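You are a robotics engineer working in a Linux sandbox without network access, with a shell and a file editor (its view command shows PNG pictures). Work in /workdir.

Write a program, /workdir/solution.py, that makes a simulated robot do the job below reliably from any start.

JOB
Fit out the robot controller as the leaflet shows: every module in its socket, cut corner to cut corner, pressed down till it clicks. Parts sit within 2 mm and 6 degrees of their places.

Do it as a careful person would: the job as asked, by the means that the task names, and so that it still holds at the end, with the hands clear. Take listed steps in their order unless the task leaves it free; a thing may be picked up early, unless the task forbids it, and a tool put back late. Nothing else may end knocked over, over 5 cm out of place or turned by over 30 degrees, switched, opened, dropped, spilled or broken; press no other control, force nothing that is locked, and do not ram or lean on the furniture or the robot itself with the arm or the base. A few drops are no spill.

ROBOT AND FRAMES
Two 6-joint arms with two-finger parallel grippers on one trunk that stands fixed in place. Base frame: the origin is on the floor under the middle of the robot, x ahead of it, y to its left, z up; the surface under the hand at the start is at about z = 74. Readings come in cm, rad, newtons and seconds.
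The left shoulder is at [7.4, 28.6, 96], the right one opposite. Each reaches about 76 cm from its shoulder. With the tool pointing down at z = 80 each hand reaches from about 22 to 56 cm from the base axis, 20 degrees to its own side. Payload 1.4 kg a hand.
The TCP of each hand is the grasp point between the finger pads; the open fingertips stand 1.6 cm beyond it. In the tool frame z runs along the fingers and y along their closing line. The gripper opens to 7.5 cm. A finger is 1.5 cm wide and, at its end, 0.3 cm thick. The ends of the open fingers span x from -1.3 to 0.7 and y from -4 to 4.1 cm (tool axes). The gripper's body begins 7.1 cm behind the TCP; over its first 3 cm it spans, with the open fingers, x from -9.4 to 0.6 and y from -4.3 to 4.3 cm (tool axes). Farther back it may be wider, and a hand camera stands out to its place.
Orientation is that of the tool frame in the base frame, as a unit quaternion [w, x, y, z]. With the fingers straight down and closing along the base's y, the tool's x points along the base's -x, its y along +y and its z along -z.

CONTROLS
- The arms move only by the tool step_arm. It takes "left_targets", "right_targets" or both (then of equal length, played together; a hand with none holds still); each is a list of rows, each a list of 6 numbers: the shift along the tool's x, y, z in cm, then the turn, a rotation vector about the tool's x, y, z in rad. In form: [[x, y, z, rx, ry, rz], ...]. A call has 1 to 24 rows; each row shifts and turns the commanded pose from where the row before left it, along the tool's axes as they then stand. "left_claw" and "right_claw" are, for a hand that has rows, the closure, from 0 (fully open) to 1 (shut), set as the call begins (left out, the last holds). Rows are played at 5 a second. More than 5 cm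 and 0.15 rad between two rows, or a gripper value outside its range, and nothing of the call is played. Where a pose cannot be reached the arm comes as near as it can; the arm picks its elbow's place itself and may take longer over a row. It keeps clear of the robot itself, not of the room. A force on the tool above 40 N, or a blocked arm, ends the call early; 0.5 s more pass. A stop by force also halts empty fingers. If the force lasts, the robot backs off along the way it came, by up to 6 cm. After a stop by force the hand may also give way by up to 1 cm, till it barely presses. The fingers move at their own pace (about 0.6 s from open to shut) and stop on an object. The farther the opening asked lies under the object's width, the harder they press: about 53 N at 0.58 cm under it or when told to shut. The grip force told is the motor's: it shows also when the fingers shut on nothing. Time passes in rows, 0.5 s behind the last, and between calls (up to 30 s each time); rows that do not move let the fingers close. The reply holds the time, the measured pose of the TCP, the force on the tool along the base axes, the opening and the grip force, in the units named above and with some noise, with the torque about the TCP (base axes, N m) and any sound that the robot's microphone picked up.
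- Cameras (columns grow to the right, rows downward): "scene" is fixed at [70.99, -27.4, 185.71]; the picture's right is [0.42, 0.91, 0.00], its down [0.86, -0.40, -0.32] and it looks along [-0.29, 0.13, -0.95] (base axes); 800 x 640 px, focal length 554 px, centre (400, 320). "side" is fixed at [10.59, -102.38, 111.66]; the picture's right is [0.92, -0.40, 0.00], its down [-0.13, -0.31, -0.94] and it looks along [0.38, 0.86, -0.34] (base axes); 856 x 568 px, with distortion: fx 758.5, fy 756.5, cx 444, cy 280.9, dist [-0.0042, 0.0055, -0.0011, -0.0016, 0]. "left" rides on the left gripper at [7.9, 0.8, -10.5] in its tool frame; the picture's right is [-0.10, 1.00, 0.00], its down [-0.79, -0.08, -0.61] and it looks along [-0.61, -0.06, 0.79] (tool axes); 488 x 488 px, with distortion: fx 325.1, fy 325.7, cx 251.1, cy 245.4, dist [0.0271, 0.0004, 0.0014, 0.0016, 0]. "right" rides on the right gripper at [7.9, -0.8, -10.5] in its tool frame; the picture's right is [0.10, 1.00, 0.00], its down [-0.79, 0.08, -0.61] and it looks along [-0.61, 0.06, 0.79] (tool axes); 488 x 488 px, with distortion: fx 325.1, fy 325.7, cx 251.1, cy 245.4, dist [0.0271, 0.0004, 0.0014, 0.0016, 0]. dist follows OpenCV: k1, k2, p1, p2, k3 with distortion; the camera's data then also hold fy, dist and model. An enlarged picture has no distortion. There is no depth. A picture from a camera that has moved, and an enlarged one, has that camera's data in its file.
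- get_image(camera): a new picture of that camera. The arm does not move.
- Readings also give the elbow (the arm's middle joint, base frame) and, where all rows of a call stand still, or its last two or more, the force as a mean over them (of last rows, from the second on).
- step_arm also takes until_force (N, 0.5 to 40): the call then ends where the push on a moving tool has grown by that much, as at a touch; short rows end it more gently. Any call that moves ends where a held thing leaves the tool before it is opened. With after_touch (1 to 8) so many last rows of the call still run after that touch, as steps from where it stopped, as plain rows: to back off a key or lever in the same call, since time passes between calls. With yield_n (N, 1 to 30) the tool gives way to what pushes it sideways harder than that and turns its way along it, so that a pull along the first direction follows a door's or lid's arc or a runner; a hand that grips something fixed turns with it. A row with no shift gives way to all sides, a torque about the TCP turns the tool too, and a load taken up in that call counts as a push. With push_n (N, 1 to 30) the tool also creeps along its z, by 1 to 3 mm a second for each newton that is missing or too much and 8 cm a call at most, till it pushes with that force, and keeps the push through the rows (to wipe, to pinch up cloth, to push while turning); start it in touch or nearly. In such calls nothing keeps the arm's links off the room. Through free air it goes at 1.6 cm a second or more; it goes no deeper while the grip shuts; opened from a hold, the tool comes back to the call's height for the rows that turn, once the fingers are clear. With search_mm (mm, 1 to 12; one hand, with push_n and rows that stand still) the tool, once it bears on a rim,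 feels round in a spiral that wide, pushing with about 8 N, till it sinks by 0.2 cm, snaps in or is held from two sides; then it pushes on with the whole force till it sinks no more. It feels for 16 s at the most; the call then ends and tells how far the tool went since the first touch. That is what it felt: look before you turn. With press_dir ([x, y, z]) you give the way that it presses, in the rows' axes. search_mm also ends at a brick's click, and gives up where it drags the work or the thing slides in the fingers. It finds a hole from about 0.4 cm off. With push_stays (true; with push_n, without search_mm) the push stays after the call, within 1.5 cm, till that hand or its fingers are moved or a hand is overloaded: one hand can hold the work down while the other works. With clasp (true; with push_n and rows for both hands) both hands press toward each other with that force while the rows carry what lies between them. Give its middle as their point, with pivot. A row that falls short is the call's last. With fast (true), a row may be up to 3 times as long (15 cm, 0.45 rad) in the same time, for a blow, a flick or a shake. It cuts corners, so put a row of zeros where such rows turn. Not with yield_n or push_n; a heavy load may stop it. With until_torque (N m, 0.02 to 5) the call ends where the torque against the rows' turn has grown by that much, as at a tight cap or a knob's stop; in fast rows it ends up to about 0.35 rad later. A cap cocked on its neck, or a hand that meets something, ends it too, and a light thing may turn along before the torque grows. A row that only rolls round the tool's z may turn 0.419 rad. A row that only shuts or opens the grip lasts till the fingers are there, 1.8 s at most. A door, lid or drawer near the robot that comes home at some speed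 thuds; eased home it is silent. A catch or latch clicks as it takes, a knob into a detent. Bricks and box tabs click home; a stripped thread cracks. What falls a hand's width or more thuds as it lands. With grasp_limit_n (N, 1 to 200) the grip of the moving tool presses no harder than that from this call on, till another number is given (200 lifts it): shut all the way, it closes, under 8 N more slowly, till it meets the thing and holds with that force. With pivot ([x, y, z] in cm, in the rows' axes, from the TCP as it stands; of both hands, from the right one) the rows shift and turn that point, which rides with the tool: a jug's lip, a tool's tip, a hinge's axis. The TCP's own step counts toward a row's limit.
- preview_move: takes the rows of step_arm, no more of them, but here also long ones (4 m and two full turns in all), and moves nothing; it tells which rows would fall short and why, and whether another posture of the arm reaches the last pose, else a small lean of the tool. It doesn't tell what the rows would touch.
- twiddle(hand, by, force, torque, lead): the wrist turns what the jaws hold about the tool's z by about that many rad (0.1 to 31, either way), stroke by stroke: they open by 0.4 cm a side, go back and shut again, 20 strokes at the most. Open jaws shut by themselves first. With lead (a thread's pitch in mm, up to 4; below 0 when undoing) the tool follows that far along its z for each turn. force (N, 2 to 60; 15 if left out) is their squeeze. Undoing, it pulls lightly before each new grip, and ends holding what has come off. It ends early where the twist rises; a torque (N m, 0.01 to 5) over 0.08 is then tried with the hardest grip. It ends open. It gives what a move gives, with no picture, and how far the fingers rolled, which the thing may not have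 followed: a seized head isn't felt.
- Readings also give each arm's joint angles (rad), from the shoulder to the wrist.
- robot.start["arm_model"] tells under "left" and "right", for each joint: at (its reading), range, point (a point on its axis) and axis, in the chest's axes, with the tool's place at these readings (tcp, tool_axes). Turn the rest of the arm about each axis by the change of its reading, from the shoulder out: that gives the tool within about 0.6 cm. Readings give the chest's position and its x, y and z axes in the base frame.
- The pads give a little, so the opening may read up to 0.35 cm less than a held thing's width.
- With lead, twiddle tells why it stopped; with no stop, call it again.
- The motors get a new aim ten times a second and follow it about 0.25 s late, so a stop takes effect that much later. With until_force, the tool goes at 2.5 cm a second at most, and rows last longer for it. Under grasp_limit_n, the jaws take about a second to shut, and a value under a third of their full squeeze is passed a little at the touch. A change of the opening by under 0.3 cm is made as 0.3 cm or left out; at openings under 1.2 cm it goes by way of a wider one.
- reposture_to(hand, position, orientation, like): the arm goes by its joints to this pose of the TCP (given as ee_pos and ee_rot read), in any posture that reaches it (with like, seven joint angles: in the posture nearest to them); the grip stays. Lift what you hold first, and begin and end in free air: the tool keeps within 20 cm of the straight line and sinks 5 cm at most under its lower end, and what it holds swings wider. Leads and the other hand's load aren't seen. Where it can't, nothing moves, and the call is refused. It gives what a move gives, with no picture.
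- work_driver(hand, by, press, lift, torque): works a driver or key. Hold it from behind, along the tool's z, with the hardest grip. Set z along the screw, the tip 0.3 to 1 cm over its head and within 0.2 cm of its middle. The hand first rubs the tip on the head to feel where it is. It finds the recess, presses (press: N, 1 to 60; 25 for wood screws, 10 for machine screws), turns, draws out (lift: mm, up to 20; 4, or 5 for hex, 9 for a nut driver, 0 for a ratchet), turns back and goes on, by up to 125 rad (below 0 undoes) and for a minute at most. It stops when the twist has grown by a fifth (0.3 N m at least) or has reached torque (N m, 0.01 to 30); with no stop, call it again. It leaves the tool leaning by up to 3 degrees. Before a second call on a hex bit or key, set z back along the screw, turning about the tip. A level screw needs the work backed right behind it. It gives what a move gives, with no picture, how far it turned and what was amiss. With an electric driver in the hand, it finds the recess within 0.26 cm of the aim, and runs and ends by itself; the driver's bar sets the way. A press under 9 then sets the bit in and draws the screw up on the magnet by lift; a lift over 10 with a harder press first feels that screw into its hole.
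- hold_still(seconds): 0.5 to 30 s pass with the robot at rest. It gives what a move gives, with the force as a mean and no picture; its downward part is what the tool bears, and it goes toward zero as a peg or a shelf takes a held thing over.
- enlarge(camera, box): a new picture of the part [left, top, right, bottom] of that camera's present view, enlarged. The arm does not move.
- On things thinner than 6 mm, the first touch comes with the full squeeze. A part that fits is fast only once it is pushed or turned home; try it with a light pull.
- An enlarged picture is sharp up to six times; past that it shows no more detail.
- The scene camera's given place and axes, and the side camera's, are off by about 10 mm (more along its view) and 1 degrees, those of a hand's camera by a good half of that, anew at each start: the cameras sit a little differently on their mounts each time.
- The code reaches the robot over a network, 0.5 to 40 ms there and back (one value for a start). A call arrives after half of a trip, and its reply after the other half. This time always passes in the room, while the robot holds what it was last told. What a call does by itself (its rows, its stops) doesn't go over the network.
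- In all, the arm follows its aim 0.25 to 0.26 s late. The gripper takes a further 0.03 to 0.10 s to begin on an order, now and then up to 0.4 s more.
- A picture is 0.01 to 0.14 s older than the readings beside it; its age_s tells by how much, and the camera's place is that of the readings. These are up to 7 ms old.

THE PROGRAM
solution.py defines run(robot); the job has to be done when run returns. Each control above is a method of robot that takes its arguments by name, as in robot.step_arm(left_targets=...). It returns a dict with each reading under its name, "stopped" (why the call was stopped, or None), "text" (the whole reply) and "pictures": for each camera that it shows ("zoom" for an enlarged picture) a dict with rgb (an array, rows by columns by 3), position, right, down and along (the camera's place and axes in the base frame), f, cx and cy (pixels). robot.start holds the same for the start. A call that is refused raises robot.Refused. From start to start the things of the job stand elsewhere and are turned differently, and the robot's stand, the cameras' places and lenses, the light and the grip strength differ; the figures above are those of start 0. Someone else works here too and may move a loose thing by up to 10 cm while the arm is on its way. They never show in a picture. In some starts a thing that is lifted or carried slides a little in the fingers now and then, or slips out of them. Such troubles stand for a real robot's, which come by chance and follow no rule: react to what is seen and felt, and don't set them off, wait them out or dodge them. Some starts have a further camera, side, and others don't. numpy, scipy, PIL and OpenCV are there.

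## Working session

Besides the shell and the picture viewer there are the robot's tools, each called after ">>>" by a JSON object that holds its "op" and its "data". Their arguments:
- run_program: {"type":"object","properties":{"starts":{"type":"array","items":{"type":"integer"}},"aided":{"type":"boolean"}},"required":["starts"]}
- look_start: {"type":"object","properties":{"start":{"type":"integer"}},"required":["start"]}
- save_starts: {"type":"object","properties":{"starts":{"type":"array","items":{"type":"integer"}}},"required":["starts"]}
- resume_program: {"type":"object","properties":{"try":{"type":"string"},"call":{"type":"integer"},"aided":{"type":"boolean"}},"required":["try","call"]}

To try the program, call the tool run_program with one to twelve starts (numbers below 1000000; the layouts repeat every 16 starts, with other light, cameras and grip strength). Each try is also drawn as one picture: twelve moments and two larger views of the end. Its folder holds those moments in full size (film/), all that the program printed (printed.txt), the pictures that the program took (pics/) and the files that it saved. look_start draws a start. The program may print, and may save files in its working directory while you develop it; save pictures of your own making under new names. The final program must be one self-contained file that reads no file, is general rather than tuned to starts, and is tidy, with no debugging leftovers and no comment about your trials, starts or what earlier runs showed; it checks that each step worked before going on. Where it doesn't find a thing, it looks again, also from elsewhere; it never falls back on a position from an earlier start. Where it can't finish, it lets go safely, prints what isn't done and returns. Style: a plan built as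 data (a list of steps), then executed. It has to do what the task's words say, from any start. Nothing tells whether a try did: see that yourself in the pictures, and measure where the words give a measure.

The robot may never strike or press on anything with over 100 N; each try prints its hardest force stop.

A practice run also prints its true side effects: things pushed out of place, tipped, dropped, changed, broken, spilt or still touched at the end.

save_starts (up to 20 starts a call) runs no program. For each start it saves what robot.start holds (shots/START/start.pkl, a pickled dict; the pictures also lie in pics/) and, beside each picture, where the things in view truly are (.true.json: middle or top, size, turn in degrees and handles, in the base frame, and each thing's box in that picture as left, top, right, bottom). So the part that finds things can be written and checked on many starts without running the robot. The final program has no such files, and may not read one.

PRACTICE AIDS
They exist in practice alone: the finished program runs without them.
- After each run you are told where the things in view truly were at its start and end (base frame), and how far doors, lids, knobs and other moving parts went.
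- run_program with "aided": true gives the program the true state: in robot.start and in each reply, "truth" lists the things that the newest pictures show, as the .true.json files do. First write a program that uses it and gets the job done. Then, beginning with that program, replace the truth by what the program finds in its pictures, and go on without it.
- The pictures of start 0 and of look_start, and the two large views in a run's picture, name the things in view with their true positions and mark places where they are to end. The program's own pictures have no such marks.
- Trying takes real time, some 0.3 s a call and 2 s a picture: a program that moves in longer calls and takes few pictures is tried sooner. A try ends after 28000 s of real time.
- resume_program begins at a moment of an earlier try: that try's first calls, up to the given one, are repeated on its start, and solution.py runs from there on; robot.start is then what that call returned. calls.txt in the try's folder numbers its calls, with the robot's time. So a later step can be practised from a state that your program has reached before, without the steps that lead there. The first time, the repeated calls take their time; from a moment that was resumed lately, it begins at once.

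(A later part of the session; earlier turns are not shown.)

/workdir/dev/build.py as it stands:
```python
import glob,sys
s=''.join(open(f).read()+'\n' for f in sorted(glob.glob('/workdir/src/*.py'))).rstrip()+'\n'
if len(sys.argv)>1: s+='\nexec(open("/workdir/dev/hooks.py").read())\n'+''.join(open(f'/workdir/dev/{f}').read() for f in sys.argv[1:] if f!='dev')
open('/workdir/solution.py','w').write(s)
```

>>> {"op": "run_program", "data": {"starts": [120,121,122,123,124,125,126,127,128,129,130,131]}}

```text
start 120: the program ran to its end; ended at 2931 s after 2011 calls; force stops 2, the hardest at 40 N; side effects: none; picture: runs/025_start120/film.png
truly, at the start (base frame, cm): power supply middle [68.3, 39.0, 76.0], turned -17.0 degrees; processor module middle [62.9, -29.5, 75.0], turned -119.0 degrees; large amplifier middle [35.2, 9.8, 75.3], turned -113.0 degrees; small amplifier middle [46.5, -26.8, 75.0], turned -75.0 degrees; large amplifier middle [34.0, 47.5, 75.3], turned 146.0 degrees; small amplifier middle [49.5, -46.3, 75.0], turned 23.0 degrees; large amplifier middle [64.2, 23.4, 75.3], turned -16.0 degrees; small amplifier middle [25.3, -23.6, 75.0], turned 21.0 degrees; safety relay middle [45.5, 34.1, 75.1], turned -122.0 degrees; fuse carrier middle [53.6, 43.0, 74.7], turned 102.0 degrees; safety relay middle [51.6, 50.8, 75.1], turned -46.0 degrees; fuse carrier middle [27.2, 23.6, 74.7], turned 161.0 degrees; backup battery middle [29.5, -8.1, 75.2], turned -69.0 degrees; green terminal block middle [37.8, -22.9, 74.9], turned -69.0 degrees; red terminal block middle [66.5, -47.0, 74.9], turned 37.0 degrees; grey terminal block middle [70.2, -38.5, 74.9], turned 62.0 degrees
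truly, at the end (base frame, cm): power supply middle [54.1, 20.0, 78.5], turned -90.0 degrees; processor module middle [54.1, 14.8, 78.4], turned -90.0 degrees; large amplifier middle [54.1, 0.9, 78.7], turned -90.0 degrees; small amplifier middle [54.1, -7.6, 78.0], turned -90.0 degrees; large amplifier middle [54.1, 5.6, 78.7], turned -90.0 degrees; small amplifier middle [54.1, -3.5, 78.0], turned -90.0 degrees; large amplifier middle [54.1, 10.3, 78.7], turned -90.0 degrees; small amplifier middle [54.1, -11.7, 78.0], turned -90.0 degrees; safety relay middle [45.3, 20.8, 77.3], turned -90.0 degrees; fuse carrier middle [45.3, 11.6, 76.8], turned -90.0 degrees; safety relay middle [45.3, 16.2, 77.3], turned -90.0 degrees; fuse carrier middle [45.3, 7.6, 76.8], turned -90.0 degrees; backup battery middle [45.3, 3.2, 77.2], turned -90.0 degrees; green terminal block middle [45.3, -1.6, 76.7], turned -90.0 degrees; red terminal block middle [45.3, -6.3, 76.7], turned -90.0 degrees; grey terminal block middle [45.3, -11.0, 76.7], turned -90.0 degrees
CPU: a module has slipped out of the left hand.
J1: the left arm was stopped on its way.
J2: a module has slipped out of the left hand.
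J3: the large amplifier needed a closer look.
J3: the left arm was stopped on its way.
J3: the large amplifier is not where it was.
J3: the large amplifier is not where it was.
BAT: the backup battery needed a closer look.
BAT: a module has slipped out of the left hand.
X3: no grey terminal block is found.
X3: no grey terminal block is found.
Every module has clicked into its socket.

start 121: the program ran to its end; ended at 1708 s after 1404 calls; force stops 0; side effects: none; picture: runs/025_start121/film.png
truly, at the start (base frame, cm): power supply middle [66.5, 45.3, 76.0], turned -29.0 degrees; processor module middle [34.7, -33.4, 75.0], turned -9.0 degrees; large amplifier middle [61.9, 30.2, 75.3], turned -32.0 degrees; small amplifier middle [59.6, -32.8, 75.0], turned -85.0 degrees; large amplifier middle [48.3, 55.5, 75.3], turned 113.0 degrees; small amplifier middle [49.2, -33.3, 75.0], turned -78.0 degrees; large amplifier middle [33.4, 36.0, 75.3], turned -79.0 degrees; small amplifier middle [31.3, -17.9, 75.0], turned -23.0 degrees; safety relay middle [45.9, 42.1, 75.1], turned 42.0 degrees; fuse carrier middle [45.5, 33.4, 74.7], turned -84.0 degrees; safety relay middle [55.2, 43.9, 75.1], turned 2.0 degrees; fuse carrier middle [31.4, 9.4, 74.7], turned 0.0 degrees; backup battery middle [44.6, -22.5, 75.2], turned -164.0 degrees; green terminal block middle [33.6, -4.4, 74.9], turned -90.0 degrees; red terminal block middle [69.0, -38.4, 74.9], turned 135.0 degrees; grey terminal block middle [46.9, -47.1, 74.9], turned 7.0 degrees
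truly, at the end (base frame, cm): power supply middle [54.1, 20.0, 78.4], turned -90.0 degrees; processor module middle [54.1, 14.8, 78.4], turned -90.0 degrees; large amplifier middle [54.1, 0.9, 78.7], turned -90.0 degrees; small amplifier middle [54.1, -11.7, 78.0], turned -90.0 degrees; large amplifier middle [54.1, 5.6, 78.8], turned -90.0 degrees; small amplifier middle [54.1, -3.5, 78.0], turned -90.0 degrees; large amplifier middle [54.1, 10.3, 78.7], turned -90.0 degrees; small amplifier middle [54.1, -7.6, 78.0], turned -90.0 degrees; safety relay middle [45.3, 16.2, 77.3], turned -90.0 degrees; fuse carrier middle [45.3, 11.6, 76.8], turned -90.0 degrees; safety relay middle [45.3, 20.8, 77.3], turned -90.0 degrees; fuse carrier middle [45.3, 7.6, 76.8], turned -90.0 degrees; backup battery middle [45.3, 3.2, 77.2], turned -90.0 degrees; green terminal block middle [45.3, -1.6, 76.7], turned -90.0 degrees; red terminal block middle [45.3, -6.3, 76.7], turned -90.0 degrees; grey terminal block middle [45.3, -11.0, 76.7], turned -90.0 degrees
J3: the left arm was stopped on its way.
J3: the large amplifier is not where it was.
BAT: the backup battery needed a closer look.
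Every module has clicked into its socket.

start 122: the program ran to its end; ended at 2243 s after 1695 calls; force stops 0; side effects: none; picture: runs/025_start122/film.png
truly, at the start (base frame, cm): power supply middle [33.8, 9.4, 76.0], turned -87.0 degrees; processor module middle [26.1, -45.7, 75.0], turned 62.0 degrees; large amplifier middle [60.8, 33.9, 75.3], turned -148.0 degrees; small amplifier middle [23.7, -22.2, 75.0], turned -17.0 degrees; large amplifier middle [69.1, 19.3, 75.3], turned -79.0 degrees; small amplifier middle [35.8, -46.7, 75.0], turned 90.0 degrees; large amplifier middle [48.3, 44.1, 75.3], turned 76.0 degrees; small amplifier middle [44.0, -35.5, 76.8], turned -56.0 degrees; safety relay middle [62.5, -6.6, 75.1], turned -9.0 degrees; fuse carrier middle [46.8, 29.8, 74.7], turned -95.0 degrees; safety relay middle [58.3, 22.8, 75.1], turned -63.0 degrees; fuse carrier middle [33.8, 23.2, 74.7], turned -66.0 degrees; backup battery middle [54.9, -39.9, 75.2], turned 43.0 degrees; green terminal block middle [65.9, -38.8, 74.9], turned -26.0 degrees; red terminal block middle [57.6, -46.1, 74.9], turned -79.0 degrees; grey terminal block middle [51.5, -52.3, 74.9], turned -139.0 degrees
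truly, at the end (base frame, cm): power supply middle [54.1, 10.0, 78.4], turned -90.0 degrees; processor module middle [54.1, 4.8, 78.4], turned -90.0 degrees; large amplifier middle [54.1, -9.1, 78.7], turned -90.0 degrees; small amplifier middle [54.1, -21.7, 78.0], turned -90.0 degrees; large amplifier middle [54.1, 0.3, 78.7], turned -90.0 degrees; small amplifier middle [54.1, -17.6, 78.0], turned -91.0 degrees; large amplifier middle [54.1, -4.4, 78.7], turned -90.0 degrees; small amplifier middle [54.1, -13.5, 78.0], turned -90.0 degrees; safety relay middle [45.3, 10.8, 77.3], turned -90.0 degrees; fuse carrier middle [45.3, 1.6, 76.8], turned -90.0 degrees; safety relay middle [45.3, 6.2, 77.3], turned -90.0 degrees; fuse carrier middle [45.3, -2.4, 76.8], turned -90.0 degrees; backup battery middle [45.3, -6.8, 77.2], turned -90.0 degrees; green terminal block middle [45.3, -11.6, 76.7], turned -90.0 degrees; red terminal block middle [45.3, -16.3, 76.7], turned -90.0 degrees; grey terminal block middle [45.3, -21.0, 76.7], turned -90.0 degrees
PSU: the left arm was stopped on its way.
PSU: the left arm was stopped on its way.
PSU: the left arm was stopped on its way.
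PSU: the left arm was stopped on its way.
PSU: the left arm was stopped on its way.
PSU: the left arm was stopped on its way.
PSU: the power supply is not where it was.
J1: the large amplifier does not go into J1.
J6: a module has slipped out of the right hand.
F1: a module has slipped out of the left hand.
F2: a module has slipped out of the left hand.
Every module has clicked into its socket.

start 123: the program ran to its end; ended at 2063 s after 1543 calls; force stops 0; side effects: none; picture: runs/025_start123/film.png
truly, at the start (base frame, cm): power supply middle [51.8, 27.3, 76.0], turned -138.0 degrees; processor module middle [65.4, -32.9, 75.0], turned -7.0 degrees; large amplifier middle [44.0, 43.5, 75.3], turned -65.0 degrees; small amplifier middle [37.9, 1.8, 75.0], turned 122.0 degrees; large amplifier middle [76.6, 35.2, 75.3], turned -126.0 degrees; small amplifier middle [49.5, -27.7, 75.0], turned -90.0 degrees; large amplifier middle [70.1, 52.8, 75.3], turned -83.0 degrees; small amplifier middle [34.4, -9.8, 75.0], turned -81.0 degrees; safety relay middle [71.7, 22.1, 75.1], turned -67.0 degrees; fuse carrier middle [57.2, 37.9, 74.7], turned 148.0 degrees; safety relay middle [40.1, 19.8, 75.1], turned -2.0 degrees; fuse carrier middle [64.4, 26.3, 74.7], turned -113.0 degrees; backup battery middle [57.0, -34.1, 75.2], turned 166.0 degrees; green terminal block middle [40.7, -32.2, 74.9], turned 58.0 degrees; red terminal block middle [60.6, -47.0, 74.9], turned -82.0 degrees; grey terminal block middle [36.8, -50.4, 74.9], turned 115.0 degrees
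truly, at the end (base frame, cm): power supply middle [59.1, 15.0, 78.4], turned -90.0 degrees; processor module middle [59.1, 9.8, 78.4], turned -90.0 degrees; large amplifier middle [59.1, 5.3, 78.7], turned -90.0 degrees; small amplifier middle [59.1, -8.4, 78.1], turned -90.0 degrees; large amplifier middle [59.1, -4.1, 78.7], turned -90.0 degrees; small amplifier middle [59.1, -12.6, 78.0], turned -90.0 degrees; large amplifier middle [59.1, 0.6, 78.8], turned -90.0 degrees; small amplifier middle [59.1, -16.7, 78.0], turned -90.0 degrees; safety relay middle [50.3, 11.2, 77.3], turned -90.0 degrees; fuse carrier middle [50.3, 6.6, 76.8], turned -90.0 degrees; safety relay middle [50.3, 15.8, 77.3], turned -90.0 degrees; fuse carrier middle [50.3, 2.6, 76.8], turned -90.0 degrees; backup battery middle [50.3, -1.8, 77.2], turned -90.0 degrees; green terminal block middle [50.3, -6.6, 76.7], turned -90.0 degrees; red terminal block middle [50.3, -11.3, 76.7], turned -90.0 degrees; grey terminal block middle [50.3, -16.0, 76.7], turned -90.0 degrees
J2: the large amplifier is not where it was.
K1: the safety relay is not where it was.
F1: a module has slipped out of the left hand.
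Every module has clicked into its socket.

start 124: the program ran to its end; ended at 2018 s after 1550 calls; force stops 1, the hardest at 40 N; side effects: none; picture: runs/025_start124/film.png
truly, at the start (base frame, cm): power supply middle [46.5, 52.6, 76.0], turned -71.0 degrees; processor module middle [55.3, -23.1, 75.0], turned 35.0 degrees; large amplifier middle [33.4, 9.0, 75.3], turned 58.0 degrees; small amplifier middle [36.7, -2.1, 75.0], turned -6.0 degrees; large amplifier middle [61.5, 35.6, 75.3], turned -154.0 degrees; small amplifier middle [37.9, -20.7, 75.0], turned 28.0 degrees; large amplifier middle [57.2, 49.3, 75.3], turned 168.0 degrees; small amplifier middle [76.5, -32.1, 75.0], turned 56.0 degrees; safety relay middle [65.5, 51.8, 75.1], turned -135.0 degrees; fuse carrier middle [52.7, 30.6, 74.7], turned 29.0 degrees; safety relay middle [26.4, 33.7, 75.1], turned -54.0 degrees; fuse carrier middle [44.5, 28.6, 74.7], turned -151.0 degrees; backup battery middle [47.7, -48.1, 75.2], turned 50.0 degrees; green terminal block middle [54.9, -36.3, 74.9], turned -102.0 degrees; red terminal block middle [59.3, -31.6, 74.9], turned 170.0 degrees; grey terminal block middle [41.7, -30.1, 74.9], turned -119.0 degrees
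truly, at the end (base frame, cm): power supply middle [59.1, 20.0, 78.4], turned -90.0 degrees; processor module middle [59.1, 14.8, 78.4], turned -90.0 degrees; large amplifier middle [59.1, 10.3, 78.7], turned -90.0 degrees; small amplifier middle [59.1, -11.7, 78.0], turned -90.0 degrees; large amplifier middle [59.1, 0.9, 78.7], turned -90.0 degrees; small amplifier middle [59.1, -7.6, 78.0], turned -90.0 degrees; large amplifier middle [59.1, 5.6, 78.7], turned -90.0 degrees; small amplifier middle [59.1, -3.5, 78.0], turned -90.0 degrees; safety relay middle [50.3, 16.2, 77.3], turned -90.0 degrees; fuse carrier middle [50.3, 7.6, 76.8], turned -90.0 degrees; safety relay middle [50.3, 20.8, 77.3], turned -90.0 degrees; fuse carrier middle [50.3, 11.6, 76.8], turned -90.0 degrees; backup battery middle [50.3, 3.2, 77.2], turned -90.0 degrees; green terminal block middle [50.3, -1.6, 76.7], turned -90.0 degrees; red terminal block middle [50.3, -6.3, 76.7], turned -90.0 degrees; grey terminal block middle [50.3, -11.0, 76.7], turned -90.0 degrees
PSU: the power supply needed a closer look.
J4: the right arm was stopped on its way.
K2: the safety relay lies otherwise than planned for.
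K2: the safety relay is not where it was.
X1: the green terminal block lies otherwise than planned for.
Every module has clicked into its socket.

start 125: the program ran to its end; ended at 1979 s after 1540 calls; force stops 0; side effects: none; picture: runs/025_start125/film.png
truly, at the start (base frame, cm): power supply middle [71.4, 33.9, 76.0], turned 108.0 degrees; processor module middle [54.6, -56.4, 75.0], turned 129.0 degrees; large amplifier middle [33.4, -16.0, 75.3], turned 92.0 degrees; small amplifier middle [33.2, -45.0, 75.0], turned -120.0 degrees; large amplifier middle [26.3, 20.3, 75.3], turned 107.0 degrees; small amplifier middle [31.8, -27.8, 75.0], turned 62.0 degrees; large amplifier middle [51.7, 23.5, 75.3], turned 49.0 degrees; small amplifier middle [31.2, -56.2, 75.0], turned -34.0 degrees; safety relay middle [39.2, 23.2, 75.1], turned 139.0 degrees; fuse carrier middle [52.3, 35.4, 74.7], turned -48.0 degrees; safety relay middle [64.9, 46.0, 75.1], turned -92.0 degrees; fuse carrier middle [58.5, 14.3, 74.7], turned -79.0 degrees; backup battery middle [59.6, -35.3, 75.2], turned -139.0 degrees; green terminal block middle [48.9, -35.6, 74.9], turned 32.0 degrees; red terminal block middle [58.2, -46.2, 74.9], turned -65.0 degrees; grey terminal block middle [44.3, -60.0, 74.9], turned 133.0 degrees
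truly, at the end (base frame, cm): power supply middle [54.1, 5.0, 78.4], turned -90.0 degrees; processor module middle [54.1, -0.2, 78.4], turned -90.0 degrees; large amplifier middle [54.1, -4.7, 78.7], turned -90.0 degrees; small amplifier middle [54.1, -22.6, 78.0], turned -90.0 degrees; large amplifier middle [54.1, -14.2, 78.7], turned -90.0 degrees; small amplifier middle [54.1, -26.8, 78.0], turned -90.0 degrees; large amplifier middle [54.1, -9.4, 78.7], turned -90.0 degrees; small amplifier middle [54.1, -18.5, 78.0], turned -90.0 degrees; safety relay middle [45.3, 5.8, 77.3], turned -90.0 degrees; fuse carrier middle [45.3, -3.4, 76.8], turned -90.0 degrees; safety relay middle [45.3, 1.2, 77.4], turned -90.0 degrees; fuse carrier middle [45.3, -7.4, 76.8], turned -90.0 degrees; backup battery middle [45.3, -11.8, 77.2], turned -90.0 degrees; green terminal block middle [45.3, -16.6, 76.7], turned -90.0 degrees; red terminal block middle [45.3, -21.3, 76.7], turned -90.0 degrees; grey terminal block middle [45.3, -26.0, 76.7], turned -90.0 degrees
CPU: a module has slipped out of the right hand.
J3: a module has slipped out of the left hand.
J4: the small amplifier does not go into J4.
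BAT: the backup battery needed a closer look.
Every module has clicked into its socket.

start 126: the program ran to its end; ended at 1612 s after 1336 calls; force stops 0; side effects: none; picture: runs/025_start126/film.png
truly, at the start (base frame, cm): power supply middle [63.9, 45.0, 76.0], turned 49.0 degrees; processor module middle [54.4, -37.8, 75.0], turned -140.0 degrees; large amplifier middle [62.5, 20.8, 75.3], turned -138.0 degrees; small amplifier middle [57.2, -28.2, 75.0], turned -19.0 degrees; large amplifier middle [51.6, 44.2, 75.3], turned -97.0 degrees; small amplifier middle [36.7, -56.6, 75.0], turned 170.0 degrees; large amplifier middle [51.6, 31.0, 75.3], turned -117.0 degrees; small amplifier middle [24.7, -32.3, 75.0], turned 16.0 degrees; safety relay middle [30.9, 33.7, 75.1], turned -22.0 degrees; fuse carrier middle [37.3, 43.2, 74.7], turned -111.0 degrees; safety relay middle [27.7, 12.8, 75.1], turned 40.0 degrees; fuse carrier middle [50.2, 21.8, 74.7], turned 104.0 degrees; backup battery middle [36.2, -30.7, 75.2], turned 66.0 degrees; green terminal block middle [37.8, -16.0, 74.9], turned -104.0 degrees; red terminal block middle [29.6, -11.9, 74.9], turned 117.0 degrees; grey terminal block middle [70.5, -42.2, 74.9], turned 66.0 degrees
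truly, at the end (base frame, cm): power supply middle [54.1, 10.0, 78.4], turned -90.0 degrees; processor module middle [54.1, 4.8, 78.4], turned -90.0 degrees; large amplifier middle [54.1, -9.1, 78.7], turned -90.0 degrees; small amplifier middle [54.1, -17.6, 78.0], turned -90.0 degrees; large amplifier middle [54.1, 0.4, 78.7], turned -90.0 degrees; small amplifier middle [54.1, -13.5, 78.0], turned -90.0 degrees; large amplifier middle [54.1, -4.4, 78.7], turned -90.0 degrees; small amplifier middle [54.1, -21.7, 78.0], turned -90.0 degrees; safety relay middle [45.3, 10.8, 77.3], turned -90.0 degrees; fuse carrier middle [45.3, 1.6, 76.8], turned -90.0 degrees; safety relay middle [45.3, 6.2, 77.3], turned -90.0 degrees; fuse carrier middle [45.3, -2.4, 76.8], turned -91.0 degrees; backup battery middle [45.3, -6.8, 77.2], turned -90.0 degrees; green terminal block middle [45.3, -11.6, 76.7], turned -90.0 degrees; red terminal block middle [45.3, -16.3, 76.8], turned -90.0 degrees; grey terminal block middle [45.3, -21.0, 76.7], turned -90.0 degrees
BAT: the backup battery needed a closer look.
Every module has clicked into its socket.

start 127: the program ran to its end; ended at 2355 s after 1692 calls; force stops 0; side effects: none; picture: runs/025_start127/film.png
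truly, at the start (base frame, cm): power supply middle [46.5, 37.9, 76.0], turned -5.0 degrees; processor module middle [29.8, -29.4, 75.0], turned -169.0 degrees; large amplifier middle [34.4, 34.6, 75.3], turned 177.0 degrees; small amplifier middle [29.9, 10.0, 75.0], turned -101.0 degrees; large amplifier middle [34.6, 55.6, 75.3], turned 164.0 degrees; small amplifier middle [32.3, -6.1, 75.0], turned 100.0 degrees; large amplifier middle [51.3, 51.6, 75.3], turned -27.0 degrees; small amplifier middle [54.4, -21.9, 75.0], turned -163.0 degrees; safety relay middle [59.4, 60.8, 75.1], turned 76.0 degrees; fuse carrier middle [63.5, 40.0, 74.7], turned -174.0 degrees; safety relay middle [37.3, 3.2, 75.1], turned 179.0 degrees; fuse carrier middle [66.0, 33.8, 74.7], turned 135.0 degrees; backup battery middle [45.8, -26.0, 75.2], turned -18.0 degrees; green terminal block middle [46.4, -34.8, 74.9], turned 101.0 degrees; red terminal block middle [43.1, -17.1, 74.9], turned 124.0 degrees; grey terminal block middle [60.6, -32.5, 74.9], turned -56.0 degrees
truly, at the end (base frame, cm): power supply middle [54.1, 25.0, 78.4], turned -90.0 degrees; processor module middle [54.1, 19.8, 78.4], turned -90.0 degrees; large amplifier middle [54.1, 15.3, 78.7], turned -90.0 degrees; small amplifier middle [54.1, 1.5, 78.0], turned -90.0 degrees; large amplifier middle [54.1, 10.6, 78.7], turned -90.0 degrees; small amplifier middle [54.1, -2.6, 78.0], turned -90.0 degrees; large amplifier middle [54.1, 6.0, 78.7], turned -90.0 degrees; small amplifier middle [54.1, -6.7, 78.0], turned -90.0 degrees; safety relay middle [45.3, 21.2, 77.3], turned -90.0 degrees; fuse carrier middle [45.3, 16.6, 76.8], turned -90.0 degrees; safety relay middle [45.3, 25.8, 77.3], turned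 -90.0 degrees; fuse carrier middle [45.3, 12.6, 76.8], turned -90.0 degrees; backup battery middle [45.3, 8.2, 77.3], turned -90.0 degrees; green terminal block middle [45.3, 3.4, 76.7], turned -90.0 degrees; red terminal block middle [45.3, -1.3, 76.7], turned -90.0 degrees; grey terminal block middle [45.3, -6.0, 76.7], turned -90.0 degrees
PSU: a module has slipped out of the left hand.
J3: the left arm was stopped on its way.
J3: a module has slipped out of the left hand.
J4: a module has slipped out of the left hand.
J5: the small amplifier is not where it was.
BAT: the backup battery needed a closer look.
Every module has clicked into its socket.

start 128: the program ran to its end; ended at 1853 s after 1439 calls; force stops 0; side effects: none; picture: runs/025_start128/film.png
truly, at the start (base frame, cm): power supply middle [54.7, 38.9, 76.0], turned -101.0 degrees; processor module middle [48.0, -38.0, 75.0], turned 89.0 degrees; large amplifier middle [27.6, -0.2, 75.3], turned -147.0 degrees; small amplifier middle [38.4, -59.4, 75.0], turned 171.0 degrees; large amplifier middle [64.8, 26.0, 75.3], turned 79.0 degrees; small amplifier middle [58.6, -45.7, 75.0], turned -74.0 degrees; large amplifier middle [35.6, 32.6, 75.3], turned -123.0 degrees; small amplifier middle [33.8, -37.5, 75.0], turned -20.0 degrees; safety relay middle [32.6, 22.2, 75.1], turned -120.0 degrees; fuse carrier middle [58.6, 15.1, 74.7], turned -135.0 degrees; safety relay middle [48.9, 19.1, 75.1], turned -41.0 degrees; fuse carrier middle [44.1, 38.7, 74.7], turned 48.0 degrees; backup battery middle [37.4, -10.8, 75.2], turned -156.0 degrees; green terminal block middle [36.7, -21.3, 74.9], turned 88.0 degrees; red terminal block middle [30.1, -48.5, 74.9], turned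 143.0 degrees; grey terminal block middle [45.3, -50.6, 74.9], turned -131.0 degrees
truly, at the end (base frame, cm): power supply middle [54.1, 5.0, 78.4], turned -91.0 degrees; processor module middle [54.1, -0.2, 78.4], turned -90.0 degrees; large amplifier middle [54.1, -9.4, 78.7], turned -90.0 degrees; small amplifier middle [54.1, -22.6, 78.0], turned -90.0 degrees; large amplifier middle [54.1, -14.1, 78.7], turned -90.0 degrees; small amplifier middle [54.1, -26.7, 78.0], turned -90.0 degrees; large amplifier middle [54.1, -4.7, 78.7], turned -90.0 degrees; small amplifier middle [54.1, -18.5, 78.0], turned -90.0 degrees; safety relay middle [45.3, 5.8, 77.3], turned -90.0 degrees; fuse carrier middle [45.3, -7.4, 76.8], turned -90.0 degrees; safety relay middle [45.3, 1.2, 77.3], turned -90.0 degrees; fuse carrier middle [45.3, -3.4, 76.8], turned -90.0 degrees; backup battery middle [45.3, -11.8, 77.2], turned -90.0 degrees; green terminal block middle [45.3, -16.6, 76.7], turned -90.0 degrees; red terminal block middle [45.3, -21.3, 76.7], turned -90.0 degrees; grey terminal block middle [45.3, -26.0, 76.7], turned -90.0 degrees
PSU: the power supply is not where it was.
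PSU: a module has slipped out of the left hand.
PSU: a module has slipped out of the left hand.
J2: a module has slipped out of the right hand.
BAT: the backup battery needed a closer look.
Every module has clicked into its socket.

start 129: the program ran to its end; ended at 1802 s after 1438 calls; force stops 0; side effects: none; picture: runs/025_start129/film.png
truly, at the start (base frame, cm): power supply middle [64.4, 39.8, 76.0], turned -159.0 degrees; processor module middle [41.5, -28.4, 75.0], turned 33.0 degrees; large amplifier middle [58.8, 30.6, 75.3], turned -28.0 degrees; small amplifier middle [41.7, -45.8, 75.0], turned -119.0 degrees; large amplifier middle [38.0, 21.5, 77.5], turned 45.0 degrees; small amplifier middle [26.6, -27.9, 75.0], turned 115.0 degrees; large amplifier middle [47.4, 31.4, 75.3], turned 113.0 degrees; small amplifier middle [62.2, -46.2, 75.0], turned 44.0 degrees; safety relay middle [48.7, 46.4, 75.1], turned -91.0 degrees; fuse carrier middle [27.2, 25.1, 74.7], turned -120.0 degrees; safety relay middle [32.9, 2.5, 75.1], turned -66.0 degrees; fuse carrier middle [35.9, 55.2, 74.7], turned -59.0 degrees; backup battery middle [64.9, -31.8, 75.2], turned -100.0 degrees; green terminal block middle [37.5, -5.9, 74.9], turned 176.0 degrees; red terminal block middle [64.4, -5.8, 74.9], turned 25.0 degrees; grey terminal block middle [60.7, -20.2, 74.9], turned 114.0 degrees
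truly, at the end (base frame, cm): power supply middle [54.1, 20.0, 78.4], turned -90.0 degrees; processor module middle [54.1, 14.8, 78.4], turned -90.0 degrees; large amplifier middle [54.1, 0.9, 78.7], turned -90.0 degrees; small amplifier middle [54.1, -7.7, 78.0], turned -90.0 degrees; large amplifier middle [54.1, 10.3, 78.8], turned -90.0 degrees; small amplifier middle [54.1, -11.7, 78.0], turned -90.0 degrees; large amplifier middle [54.1, 5.6, 78.7], turned -90.0 degrees; small amplifier middle [54.1, -3.5, 78.0], turned -90.0 degrees; safety relay middle [45.3, 16.2, 77.3], turned -90.0 degrees; fuse carrier middle [45.3, 11.6, 76.8], turned -90.0 degrees; safety relay middle [45.3, 20.8, 77.3], turned -90.0 degrees; fuse carrier middle [45.3, 7.6, 76.8], turned -90.0 degrees; backup battery middle [45.3, 3.2, 77.2], turned -90.0 degrees; green terminal block middle [45.3, -1.6, 76.7], turned -90.0 degrees; red terminal block middle [45.3, -6.3, 76.7], turned -90.0 degrees; grey terminal block middle [45.3, -11.0, 76.7], turned -90.0 degrees
J3: the large amplifier needed a closer look.
J3: the large amplifier is not where it was.
Every module has clicked into its socket.

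start 130: the program ran to its end; ended at 1846 s after 1538 calls; force stops 0; side effects: none; picture: runs/025_start130/film.png
truly, at the start (base frame, cm): power supply middle [76.6, 23.6, 76.0], turned 168.0 degrees; processor module middle [37.7, -19.1, 75.0], turned 112.0 degrees; large amplifier middle [37.4, -4.5, 75.3], turned -137.0 degrees; small amplifier middle [44.0, -57.1, 75.0], turned 134.0 degrees; large amplifier middle [62.9, 24.9, 75.3], turned 7.0 degrees; small amplifier middle [58.4, -41.2, 75.0], turned -106.0 degrees; large amplifier middle [40.9, 48.3, 75.3], turned 47.0 degrees; small amplifier middle [35.0, -32.1, 75.0], turned 112.0 degrees; safety relay middle [40.9, 9.9, 75.1], turned 142.0 degrees; fuse carrier middle [54.3, 23.8, 74.7], turned -80.0 degrees; safety relay middle [55.5, 40.4, 75.1], turned -89.0 degrees; fuse carrier middle [42.4, 29.9, 74.7], turned 91.0 degrees; backup battery middle [48.6, -42.3, 75.2], turned -139.0 degrees; green terminal block middle [62.8, -32.3, 74.9], turned -161.0 degrees; red terminal block middle [73.0, -44.2, 74.9], turned -21.0 degrees; grey terminal block middle [40.3, -48.2, 74.9], turned -136.0 degrees
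truly, at the end (base frame, cm): power supply middle [59.1, 10.0, 78.4], turned -90.0 degrees; processor module middle [59.1, 4.8, 78.4], turned -90.0 degrees; large amplifier middle [59.1, -4.4, 78.7], turned -90.0 degrees; small amplifier middle [59.1, -13.5, 78.0], turned -90.0 degrees; large amplifier middle [59.1, 0.2, 78.8], turned -90.0 degrees; small amplifier middle [59.1, -21.7, 78.0], turned -90.0 degrees; large amplifier middle [59.1, -9.0, 78.7], turned -90.0 degrees; small amplifier middle [59.1, -17.6, 78.0], turned -90.0 degrees; safety relay middle [50.3, 10.8, 77.3], turned -90.0 degrees; fuse carrier middle [50.3, -2.4, 76.8], turned -90.0 degrees; safety relay middle [50.3, 6.2, 77.3], turned -90.0 degrees; fuse carrier middle [50.3, 1.6, 76.9], turned -90.0 degrees; backup battery middle [50.3, -6.8, 77.2], turned -90.0 degrees; green terminal block middle [50.3, -11.6, 76.7], turned -90.0 degrees; red terminal block middle [50.3, -16.3, 76.7], turned -90.0 degrees; grey terminal block middle [50.3, -21.0, 76.7], turned -90.0 degrees
BAT: the backup battery needed a closer look.
Every module has clicked into its socket.

start 131: the program ran to its end; ended at 1588 s after 1266 calls; force stops 0; side effects: none; picture: runs/025_start131/film.png
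truly, at the start (base frame, cm): power supply middle [59.5, 33.8, 76.0], turned 143.0 degrees; processor module middle [30.1, -29.3, 75.0], turned 145.0 degrees; large amplifier middle [45.4, 40.2, 75.3], turned 51.0 degrees; small amplifier middle [26.5, -44.4, 75.0], turned 180.0 degrees; large amplifier middle [61.8, 43.9, 75.3], turned 89.0 degrees; small amplifier middle [69.9, -38.4, 75.0], turned 110.0 degrees; large amplifier middle [59.2, 19.1, 75.3], turned 161.0 degrees; small amplifier middle [46.4, -49.4, 75.0], turned 72.0 degrees; safety relay middle [34.8, 38.0, 75.1], turned -154.0 degrees; fuse carrier middle [50.4, 31.4, 74.7], turned -92.0 degrees; safety relay middle [49.6, 19.4, 75.1], turned 69.0 degrees; fuse carrier middle [36.4, 17.2, 74.7], turned 40.0 degrees; backup battery middle [55.0, -42.6, 75.2], turned -92.0 degrees; green terminal block middle [33.0, -3.1, 74.9], turned 76.0 degrees; red terminal block middle [62.0, -64.3, 74.9], turned 64.0 degrees; grey terminal block middle [30.6, -59.3, 74.9], turned 9.0 degrees
truly, at the end (base frame, cm): power supply middle [54.1, 5.0, 78.4], turned -90.0 degrees; processor module middle [54.1, -0.2, 78.4], turned -90.0 degrees; large amplifier middle [54.1, -9.4, 78.7], turned -90.0 degrees; small amplifier middle [54.1, -26.7, 78.0], turned -90.0 degrees; large amplifier middle [54.1, -14.1, 78.7], turned -90.0 degrees; small amplifier middle [54.1, -18.5, 78.0], turned -90.0 degrees; large amplifier middle [54.1, -4.7, 78.7], turned -90.0 degrees; small amplifier middle [54.1, -22.6, 78.0], turned -90.0 degrees; safety relay middle [45.3, 5.8, 77.3], turned -90.0 degrees; fuse carrier middle [45.3, -3.4, 76.8], turned -90.0 degrees; safety relay middle [45.3, 1.2, 77.3], turned -90.0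 degrees; fuse carrier middle [45.3, -7.4, 76.8], turned -90.0 degrees; backup battery middle [45.3, -11.8, 77.2], turned -90.0 degrees; green terminal block middle [45.3, -16.6, 76.7], turned -90.0 degrees; red terminal block middle [45.3, -21.3, 76.8], turned -90.0 degrees; grey terminal block middle [45.3, -26.0, 76.8], turned -91.0 degrees
CPU: the processor module is not where it was.
BAT: the backup battery needed a closer look.
Every module has clicked into its socket.
```

```bash
cd /workdir; md5sum solution.py runs/025_start120/solution.py
grep -c "slipped" runs/025_*/printed.txt; grep -c "stopped on its way" runs/025_*/printed.txt; ls runs/025_start120/film; ls runs/025_start120/pics | wc -l; ls runs/025_start120/pics | tail -4; head -60 runs/025_start122/calls.txt | tail -3; grep -vE "^[0-9]+ [0-9.]+ s [a-z_]+$" runs/025_start122/calls.txt | head
```

```text
71f3c99c9ed23468bd5f1eeaf3ac363d  solution.py
71f3c99c9ed23468bd5f1eeaf3ac363d  runs/025_start120/solution.py
runs/025_start120/printed.txt:3
runs/025_start121/printed.txt:0
runs/025_start122/printed.txt:3
runs/025_start123/printed.txt:1
runs/025_start124/printed.txt:0
runs/025_start125/printed.txt:2
runs/025_start126/printed.txt:0
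runs/025_start127/printed.txt:3
runs/025_start128/printed.txt:3
runs/025_start129/printed.txt:0
runs/025_start130/printed.txt:0
runs/025_start131/printed.txt:0
runs/025_start120/printed.txt:2
runs/025_start121/printed.txt:1
runs/025_start122/printed.txt:6
runs/025_start123/printed.txt:0
runs/025_start124/printed.txt:1
runs/025_start125/printed.txt:0
runs/025_start126/printed.txt:0
runs/025_start127/printed.txt:1
runs/025_start128/printed.txt:0
runs/025_start129/printed.txt:0
runs/025_start130/printed.txt:0
runs/025_start131/printed.txt:0
00_0s.png
01_502s.png
02_833s.png
03_1213s.png
04_1451s.png
05_1718s.png
06_1859s.png
07_2067s.png
08_2182s.png
09_2554s.png
10_2770s.png
11_2931s.png
1042
988_zoom.json
988_zoom.png
992_zoom.json
992_zoom.png
58 82.7 s step_arm
59 83.5 s step_arm
60 83.5 s get_image
```

View /workdir/runs/025_start120/film.png

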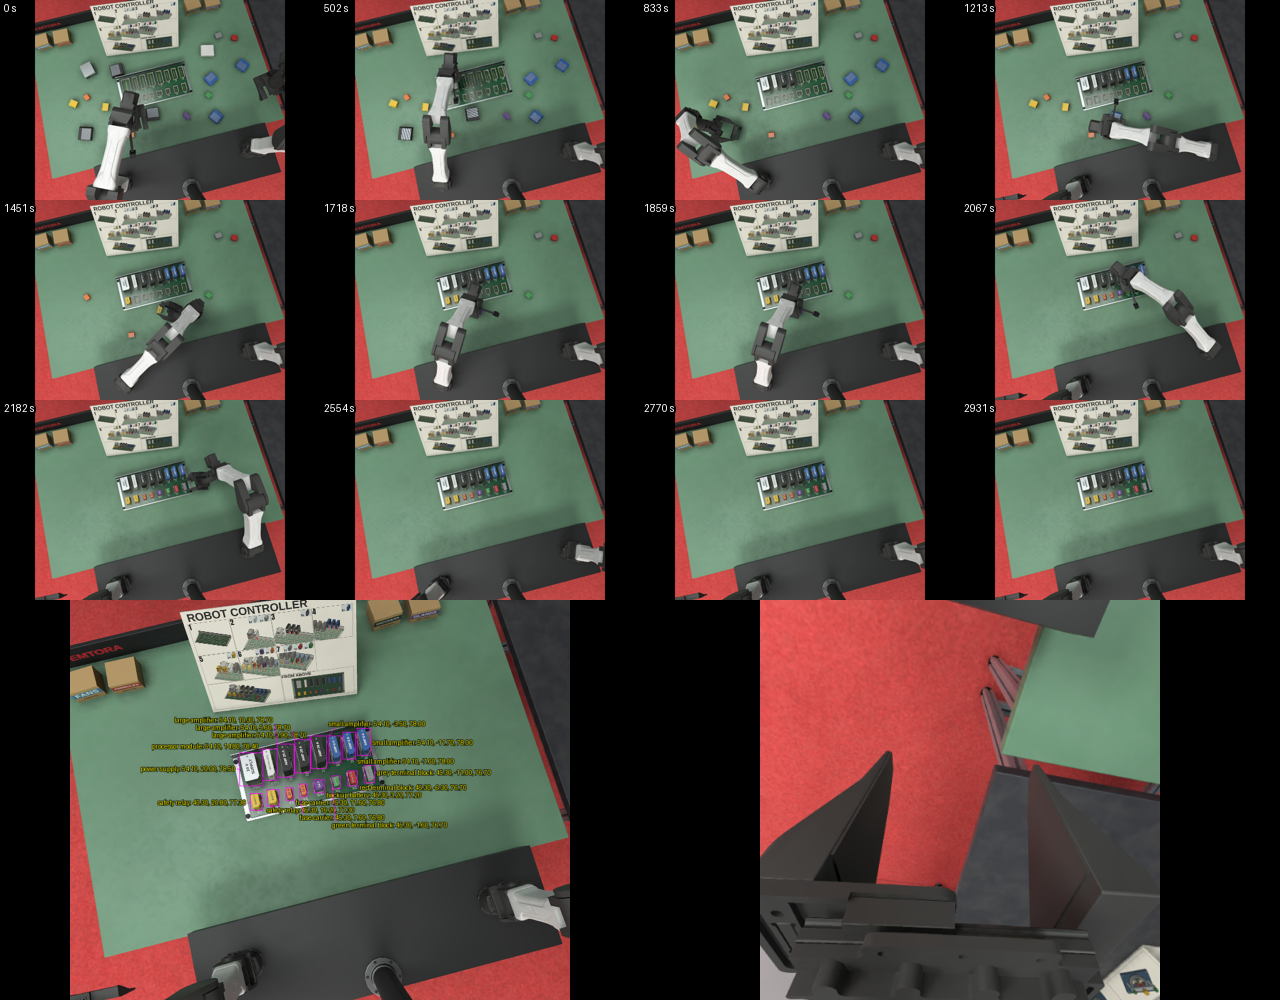

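```bash
cd /workdir; cp solution.py dev/solution_025.py; python dev/build.py dev; tail -1 solution.py
```

```text
exec(open("/workdir/dev/hooks.py").read())
```

>>> {"op": "run_program", "data": {"starts": [120,122,121,127], "aided": true}}

```text
start 120: the program ran to its end; ended at 1883 s after 1521 calls; force stops 0; side effects: none; picture: runs/026_start120/film.png
truly, at the start (base frame, cm): power supply middle [68.3, 39.0, 76.0], turned -17.0 degrees; processor module middle [62.9, -29.5, 75.0], turned -119.0 degrees; large amplifier middle [35.2, 9.8, 75.3], turned -113.0 degrees; small amplifier middle [46.5, -26.8, 75.0], turned -75.0 degrees; large amplifier middle [34.0, 47.5, 75.3], turned 146.0 degrees; small amplifier middle [49.5, -46.3, 75.0], turned 23.0 degrees; large amplifier middle [64.2, 23.4, 75.3], turned -16.0 degrees; small amplifier middle [25.3, -23.6, 75.0], turned 21.0 degrees; safety relay middle [45.5, 34.1, 75.1], turned -122.0 degrees; fuse carrier middle [53.6, 43.0, 74.7], turned 102.0 degrees; safety relay middle [51.6, 50.8, 75.1], turned -46.0 degrees; fuse carrier middle [27.2, 23.6, 74.7], turned 161.0 degrees; backup battery middle [29.5, -8.1, 75.2], turned -69.0 degrees; green terminal block middle [37.8, -22.9, 74.9], turned -69.0 degrees; red terminal block middle [66.5, -47.0, 74.9], turned 37.0 degrees; grey terminal block middle [70.2, -38.5, 74.9], turned 62.0 degrees
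truly, at the end (base frame, cm): power supply middle [54.1, 20.0, 78.5], turned -90.0 degrees; processor module middle [54.1, 14.8, 78.4], turned -90.0 degrees; large amplifier middle [54.1, 0.9, 78.7], turned -90.0 degrees; small amplifier middle [54.1, -7.6, 78.0], turned -91.0 degrees; large amplifier middle [54.1, 10.3, 78.7], turned -90.0 degrees; small amplifier middle [54.1, -3.5, 78.0], turned -90.0 degrees; large amplifier middle [54.1, 5.6, 78.7], turned -90.0 degrees; small amplifier middle [54.1, -11.7, 78.0], turned -90.0 degrees; safety relay middle [45.3, 20.8, 77.3], turned -90.0 degrees; fuse carrier middle [45.3, 11.6, 76.8], turned -90.0 degrees; safety relay middle [45.3, 16.2, 77.3], turned -90.0 degrees; fuse carrier middle [45.3, 7.6, 76.8], turned -90.0 degrees; backup battery middle [45.3, 3.2, 77.2], turned -90.0 degrees; green terminal block middle [45.3, -1.6, 76.7], turned -90.0 degrees; red terminal block middle [45.3, -6.3, 76.7], turned -90.0 degrees; grey terminal block middle [45.3, -11.0, 76.7], turned -90.0 degrees
J1: the left arm was stopped on its way.
J3: the large amplifier needed a closer look.
J3: the left arm was stopped on its way.
J3: the large amplifier lies otherwise than planned for.
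K1: the safety relay is not where it was.
BAT: the backup battery needed a closer look.
Every module has clicked into its socket.

start 122: the program ran to its end; ended at 2054 s after 1619 calls; force stops 1, the hardest at 40 N; side effects: none; picture: runs/026_start122/film.png
truly, at the start (base frame, cm): power supply middle [33.8, 9.4, 76.0], turned -87.0 degrees; processor module middle [26.1, -45.7, 75.0], turned 62.0 degrees; large amplifier middle [60.8, 33.9, 75.3], turned -148.0 degrees; small amplifier middle [23.7, -22.2, 75.0], turned -17.0 degrees; large amplifier middle [69.1, 19.3, 75.3], turned -79.0 degrees; small amplifier middle [35.8, -46.7, 75.0], turned 90.0 degrees; large amplifier middle [48.3, 44.1, 75.3], turned 76.0 degrees; small amplifier middle [44.0, -35.5, 76.8], turned -56.0 degrees; safety relay middle [62.5, -6.6, 75.1], turned -9.0 degrees; fuse carrier middle [46.8, 29.8, 74.7], turned -95.0 degrees; safety relay middle [58.3, 22.8, 75.1], turned -63.0 degrees; fuse carrier middle [33.8, 23.2, 74.7], turned -66.0 degrees; backup battery middle [54.9, -39.9, 75.2], turned 43.0 degrees; green terminal block middle [65.9, -38.8, 74.9], turned -26.0 degrees; red terminal block middle [57.6, -46.1, 74.9], turned -79.0 degrees; grey terminal block middle [51.5, -52.3, 74.9], turned -139.0 degrees
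truly, at the end (base frame, cm): power supply middle [54.1, 10.0, 78.4], turned -90.0 degrees; processor module middle [54.1, 4.8, 78.4], turned -90.0 degrees; large amplifier middle [54.1, -9.1, 78.7], turned -90.0 degrees; small amplifier middle [54.1, -21.7, 78.0], turned -90.0 degrees; large amplifier middle [54.1, 0.2, 78.7], turned -90.0 degrees; small amplifier middle [54.1, -17.7, 78.0], turned -90.0 degrees; large amplifier middle [54.0, -4.4, 78.8], turned -90.0 degrees; small amplifier middle [54.1, -13.5, 78.0], turned -90.0 degrees; safety relay middle [45.3, 10.8, 77.3], turned -90.0 degrees; fuse carrier middle [45.3, 1.6, 76.8], turned -90.0 degrees; safety relay middle [45.3, 6.2, 77.3], turned -90.0 degrees; fuse carrier middle [45.3, -2.4, 76.8], turned -90.0 degrees; backup battery middle [45.3, -6.8, 77.2], turned -90.0 degrees; green terminal block middle [45.3, -11.6, 76.7], turned -90.0 degrees; red terminal block middle [45.3, -16.3, 76.7], turned -90.0 degrees; grey terminal block middle [45.3, -21.0, 76.7], turned -90.0 degrees
PSU: the left arm was stopped on its way.
PSU: the power supply is not where it was.
J3: a module has slipped out of the left hand.
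J4: the right arm was stopped on its way.
Every module has clicked into its socket.

start 121: the program ran to its end; ended at 1684 s after 1415 calls; force stops 0; side effects: none; picture: runs/026_start121/film.png
truly, at the start (base frame, cm): power supply middle [66.5, 45.3, 76.0], turned -29.0 degrees; processor module middle [34.7, -33.4, 75.0], turned -9.0 degrees; large amplifier middle [61.9, 30.2, 75.3], turned -32.0 degrees; small amplifier middle [59.6, -32.8, 75.0], turned -85.0 degrees; large amplifier middle [48.3, 55.5, 75.3], turned 113.0 degrees; small amplifier middle [49.2, -33.3, 75.0], turned -78.0 degrees; large amplifier middle [33.4, 36.0, 75.3], turned -79.0 degrees; small amplifier middle [31.3, -17.9, 75.0], turned -23.0 degrees; safety relay middle [45.9, 42.1, 75.1], turned 42.0 degrees; fuse carrier middle [45.5, 33.4, 74.7], turned -84.0 degrees; safety relay middle [55.2, 43.9, 75.1], turned 2.0 degrees; fuse carrier middle [31.4, 9.4, 74.7], turned 0.0 degrees; backup battery middle [44.6, -22.5, 75.2], turned -164.0 degrees; green terminal block middle [33.6, -4.4, 74.9], turned -90.0 degrees; red terminal block middle [69.0, -38.4, 74.9], turned 135.0 degrees; grey terminal block middle [46.9, -47.1, 74.9], turned 7.0 degrees
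truly, at the end (base frame, cm): power supply middle [54.1, 20.0, 78.4], turned -90.0 degrees; processor module middle [54.1, 14.8, 78.4], turned -90.0 degrees; large amplifier middle [54.1, 0.9, 78.7], turned -90.0 degrees; small amplifier middle [54.1, -11.7, 78.0], turned -90.0 degrees; large amplifier middle [54.1, 5.6, 78.7], turned -90.0 degrees; small amplifier middle [54.1, -3.5, 78.0], turned -90.0 degrees; large amplifier middle [54.1, 10.3, 78.7], turned -90.0 degrees; small amplifier middle [54.1, -7.6, 78.0], turned -90.0 degrees; safety relay middle [45.3, 16.2, 77.3], turned -90.0 degrees; fuse carrier middle [45.3, 11.6, 76.8], turned -90.0 degrees; safety relay middle [45.3, 20.8, 77.3], turned -90.0 degrees; fuse carrier middle [45.3, 7.6, 76.8], turned -90.0 degrees; backup battery middle [45.3, 3.2, 77.2], turned -90.0 degrees; green terminal block middle [45.3, -1.6, 76.7], turned -90.0 degrees; red terminal block middle [45.3, -6.3, 76.7], turned -90.0 degrees; grey terminal block middle [45.3, -11.0, 76.8], turned -90.0 degrees
J3: the left arm was stopped on its way.
J3: the large amplifier is not where it was.
BAT: the backup battery needed a closer look.
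Every module has clicked into its socket.

start 127: the program ran to its end; ended at 1883 s after 1483 calls; force stops 0; side effects: none; picture: runs/026_start127/film.png
truly, at the start (base frame, cm): power supply middle [46.5, 37.9, 76.0], turned -5.0 degrees; processor module middle [29.8, -29.4, 75.0], turned -169.0 degrees; large amplifier middle [34.4, 34.6, 75.3], turned 177.0 degrees; small amplifier middle [29.9, 10.0, 75.0], turned -101.0 degrees; large amplifier middle [34.6, 55.6, 75.3], turned 164.0 degrees; small amplifier middle [32.3, -6.1, 75.0], turned 100.0 degrees; large amplifier middle [51.3, 51.6, 75.3], turned -27.0 degrees; small amplifier middle [54.4, -21.9, 75.0], turned -163.0 degrees; safety relay middle [59.4, 60.8, 75.1], turned 76.0 degrees; fuse carrier middle [63.5, 40.0, 74.7], turned -174.0 degrees; safety relay middle [37.3, 3.2, 75.1], turned 179.0 degrees; fuse carrier middle [66.0, 33.8, 74.7], turned 135.0 degrees; backup battery middle [45.8, -26.0, 75.2], turned -18.0 degrees; green terminal block middle [46.4, -34.8, 74.9], turned 101.0 degrees; red terminal block middle [43.1, -17.1, 74.9], turned 124.0 degrees; grey terminal block middle [60.6, -32.5, 74.9], turned -56.0 degrees
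truly, at the end (base frame, cm): power supply middle [54.1, 25.0, 78.4], turned -90.0 degrees; processor module middle [54.1, 19.8, 78.4], turned -90.0 degrees; large amplifier middle [54.1, 15.3, 78.7], turned -90.0 degrees; small amplifier middle [54.1, 1.5, 78.0], turned -90.0 degrees; large amplifier middle [54.1, 10.6, 78.7], turned -90.0 degrees; small amplifier middle [54.1, -2.6, 78.0], turned -90.0 degrees; large amplifier middle [54.1, 6.0, 78.7], turned -90.0 degrees; small amplifier middle [54.1, -6.7, 78.0], turned -90.0 degrees; safety relay middle [45.3, 21.2, 77.3], turned -90.0 degrees; fuse carrier middle [45.3, 16.6, 76.8], turned -90.0 degrees; safety relay middle [45.3, 25.8, 77.4], turned -90.0 degrees; fuse carrier middle [45.3, 12.6, 76.9], turned -90.0 degrees; backup battery middle [45.3, 8.2, 77.2], turned -90.0 degrees; green terminal block middle [45.3, 3.4, 76.7], turned -90.0 degrees; red terminal block middle [45.3, -1.3, 76.7], turned -90.0 degrees; grey terminal block middle [45.3, -6.0, 76.7], turned -91.0 degrees
J5: a module has slipped out of the left hand.
J6: the small amplifier is not where it was.
BAT: the backup battery needed a closer look.
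Every module has clicked into its socket.
```

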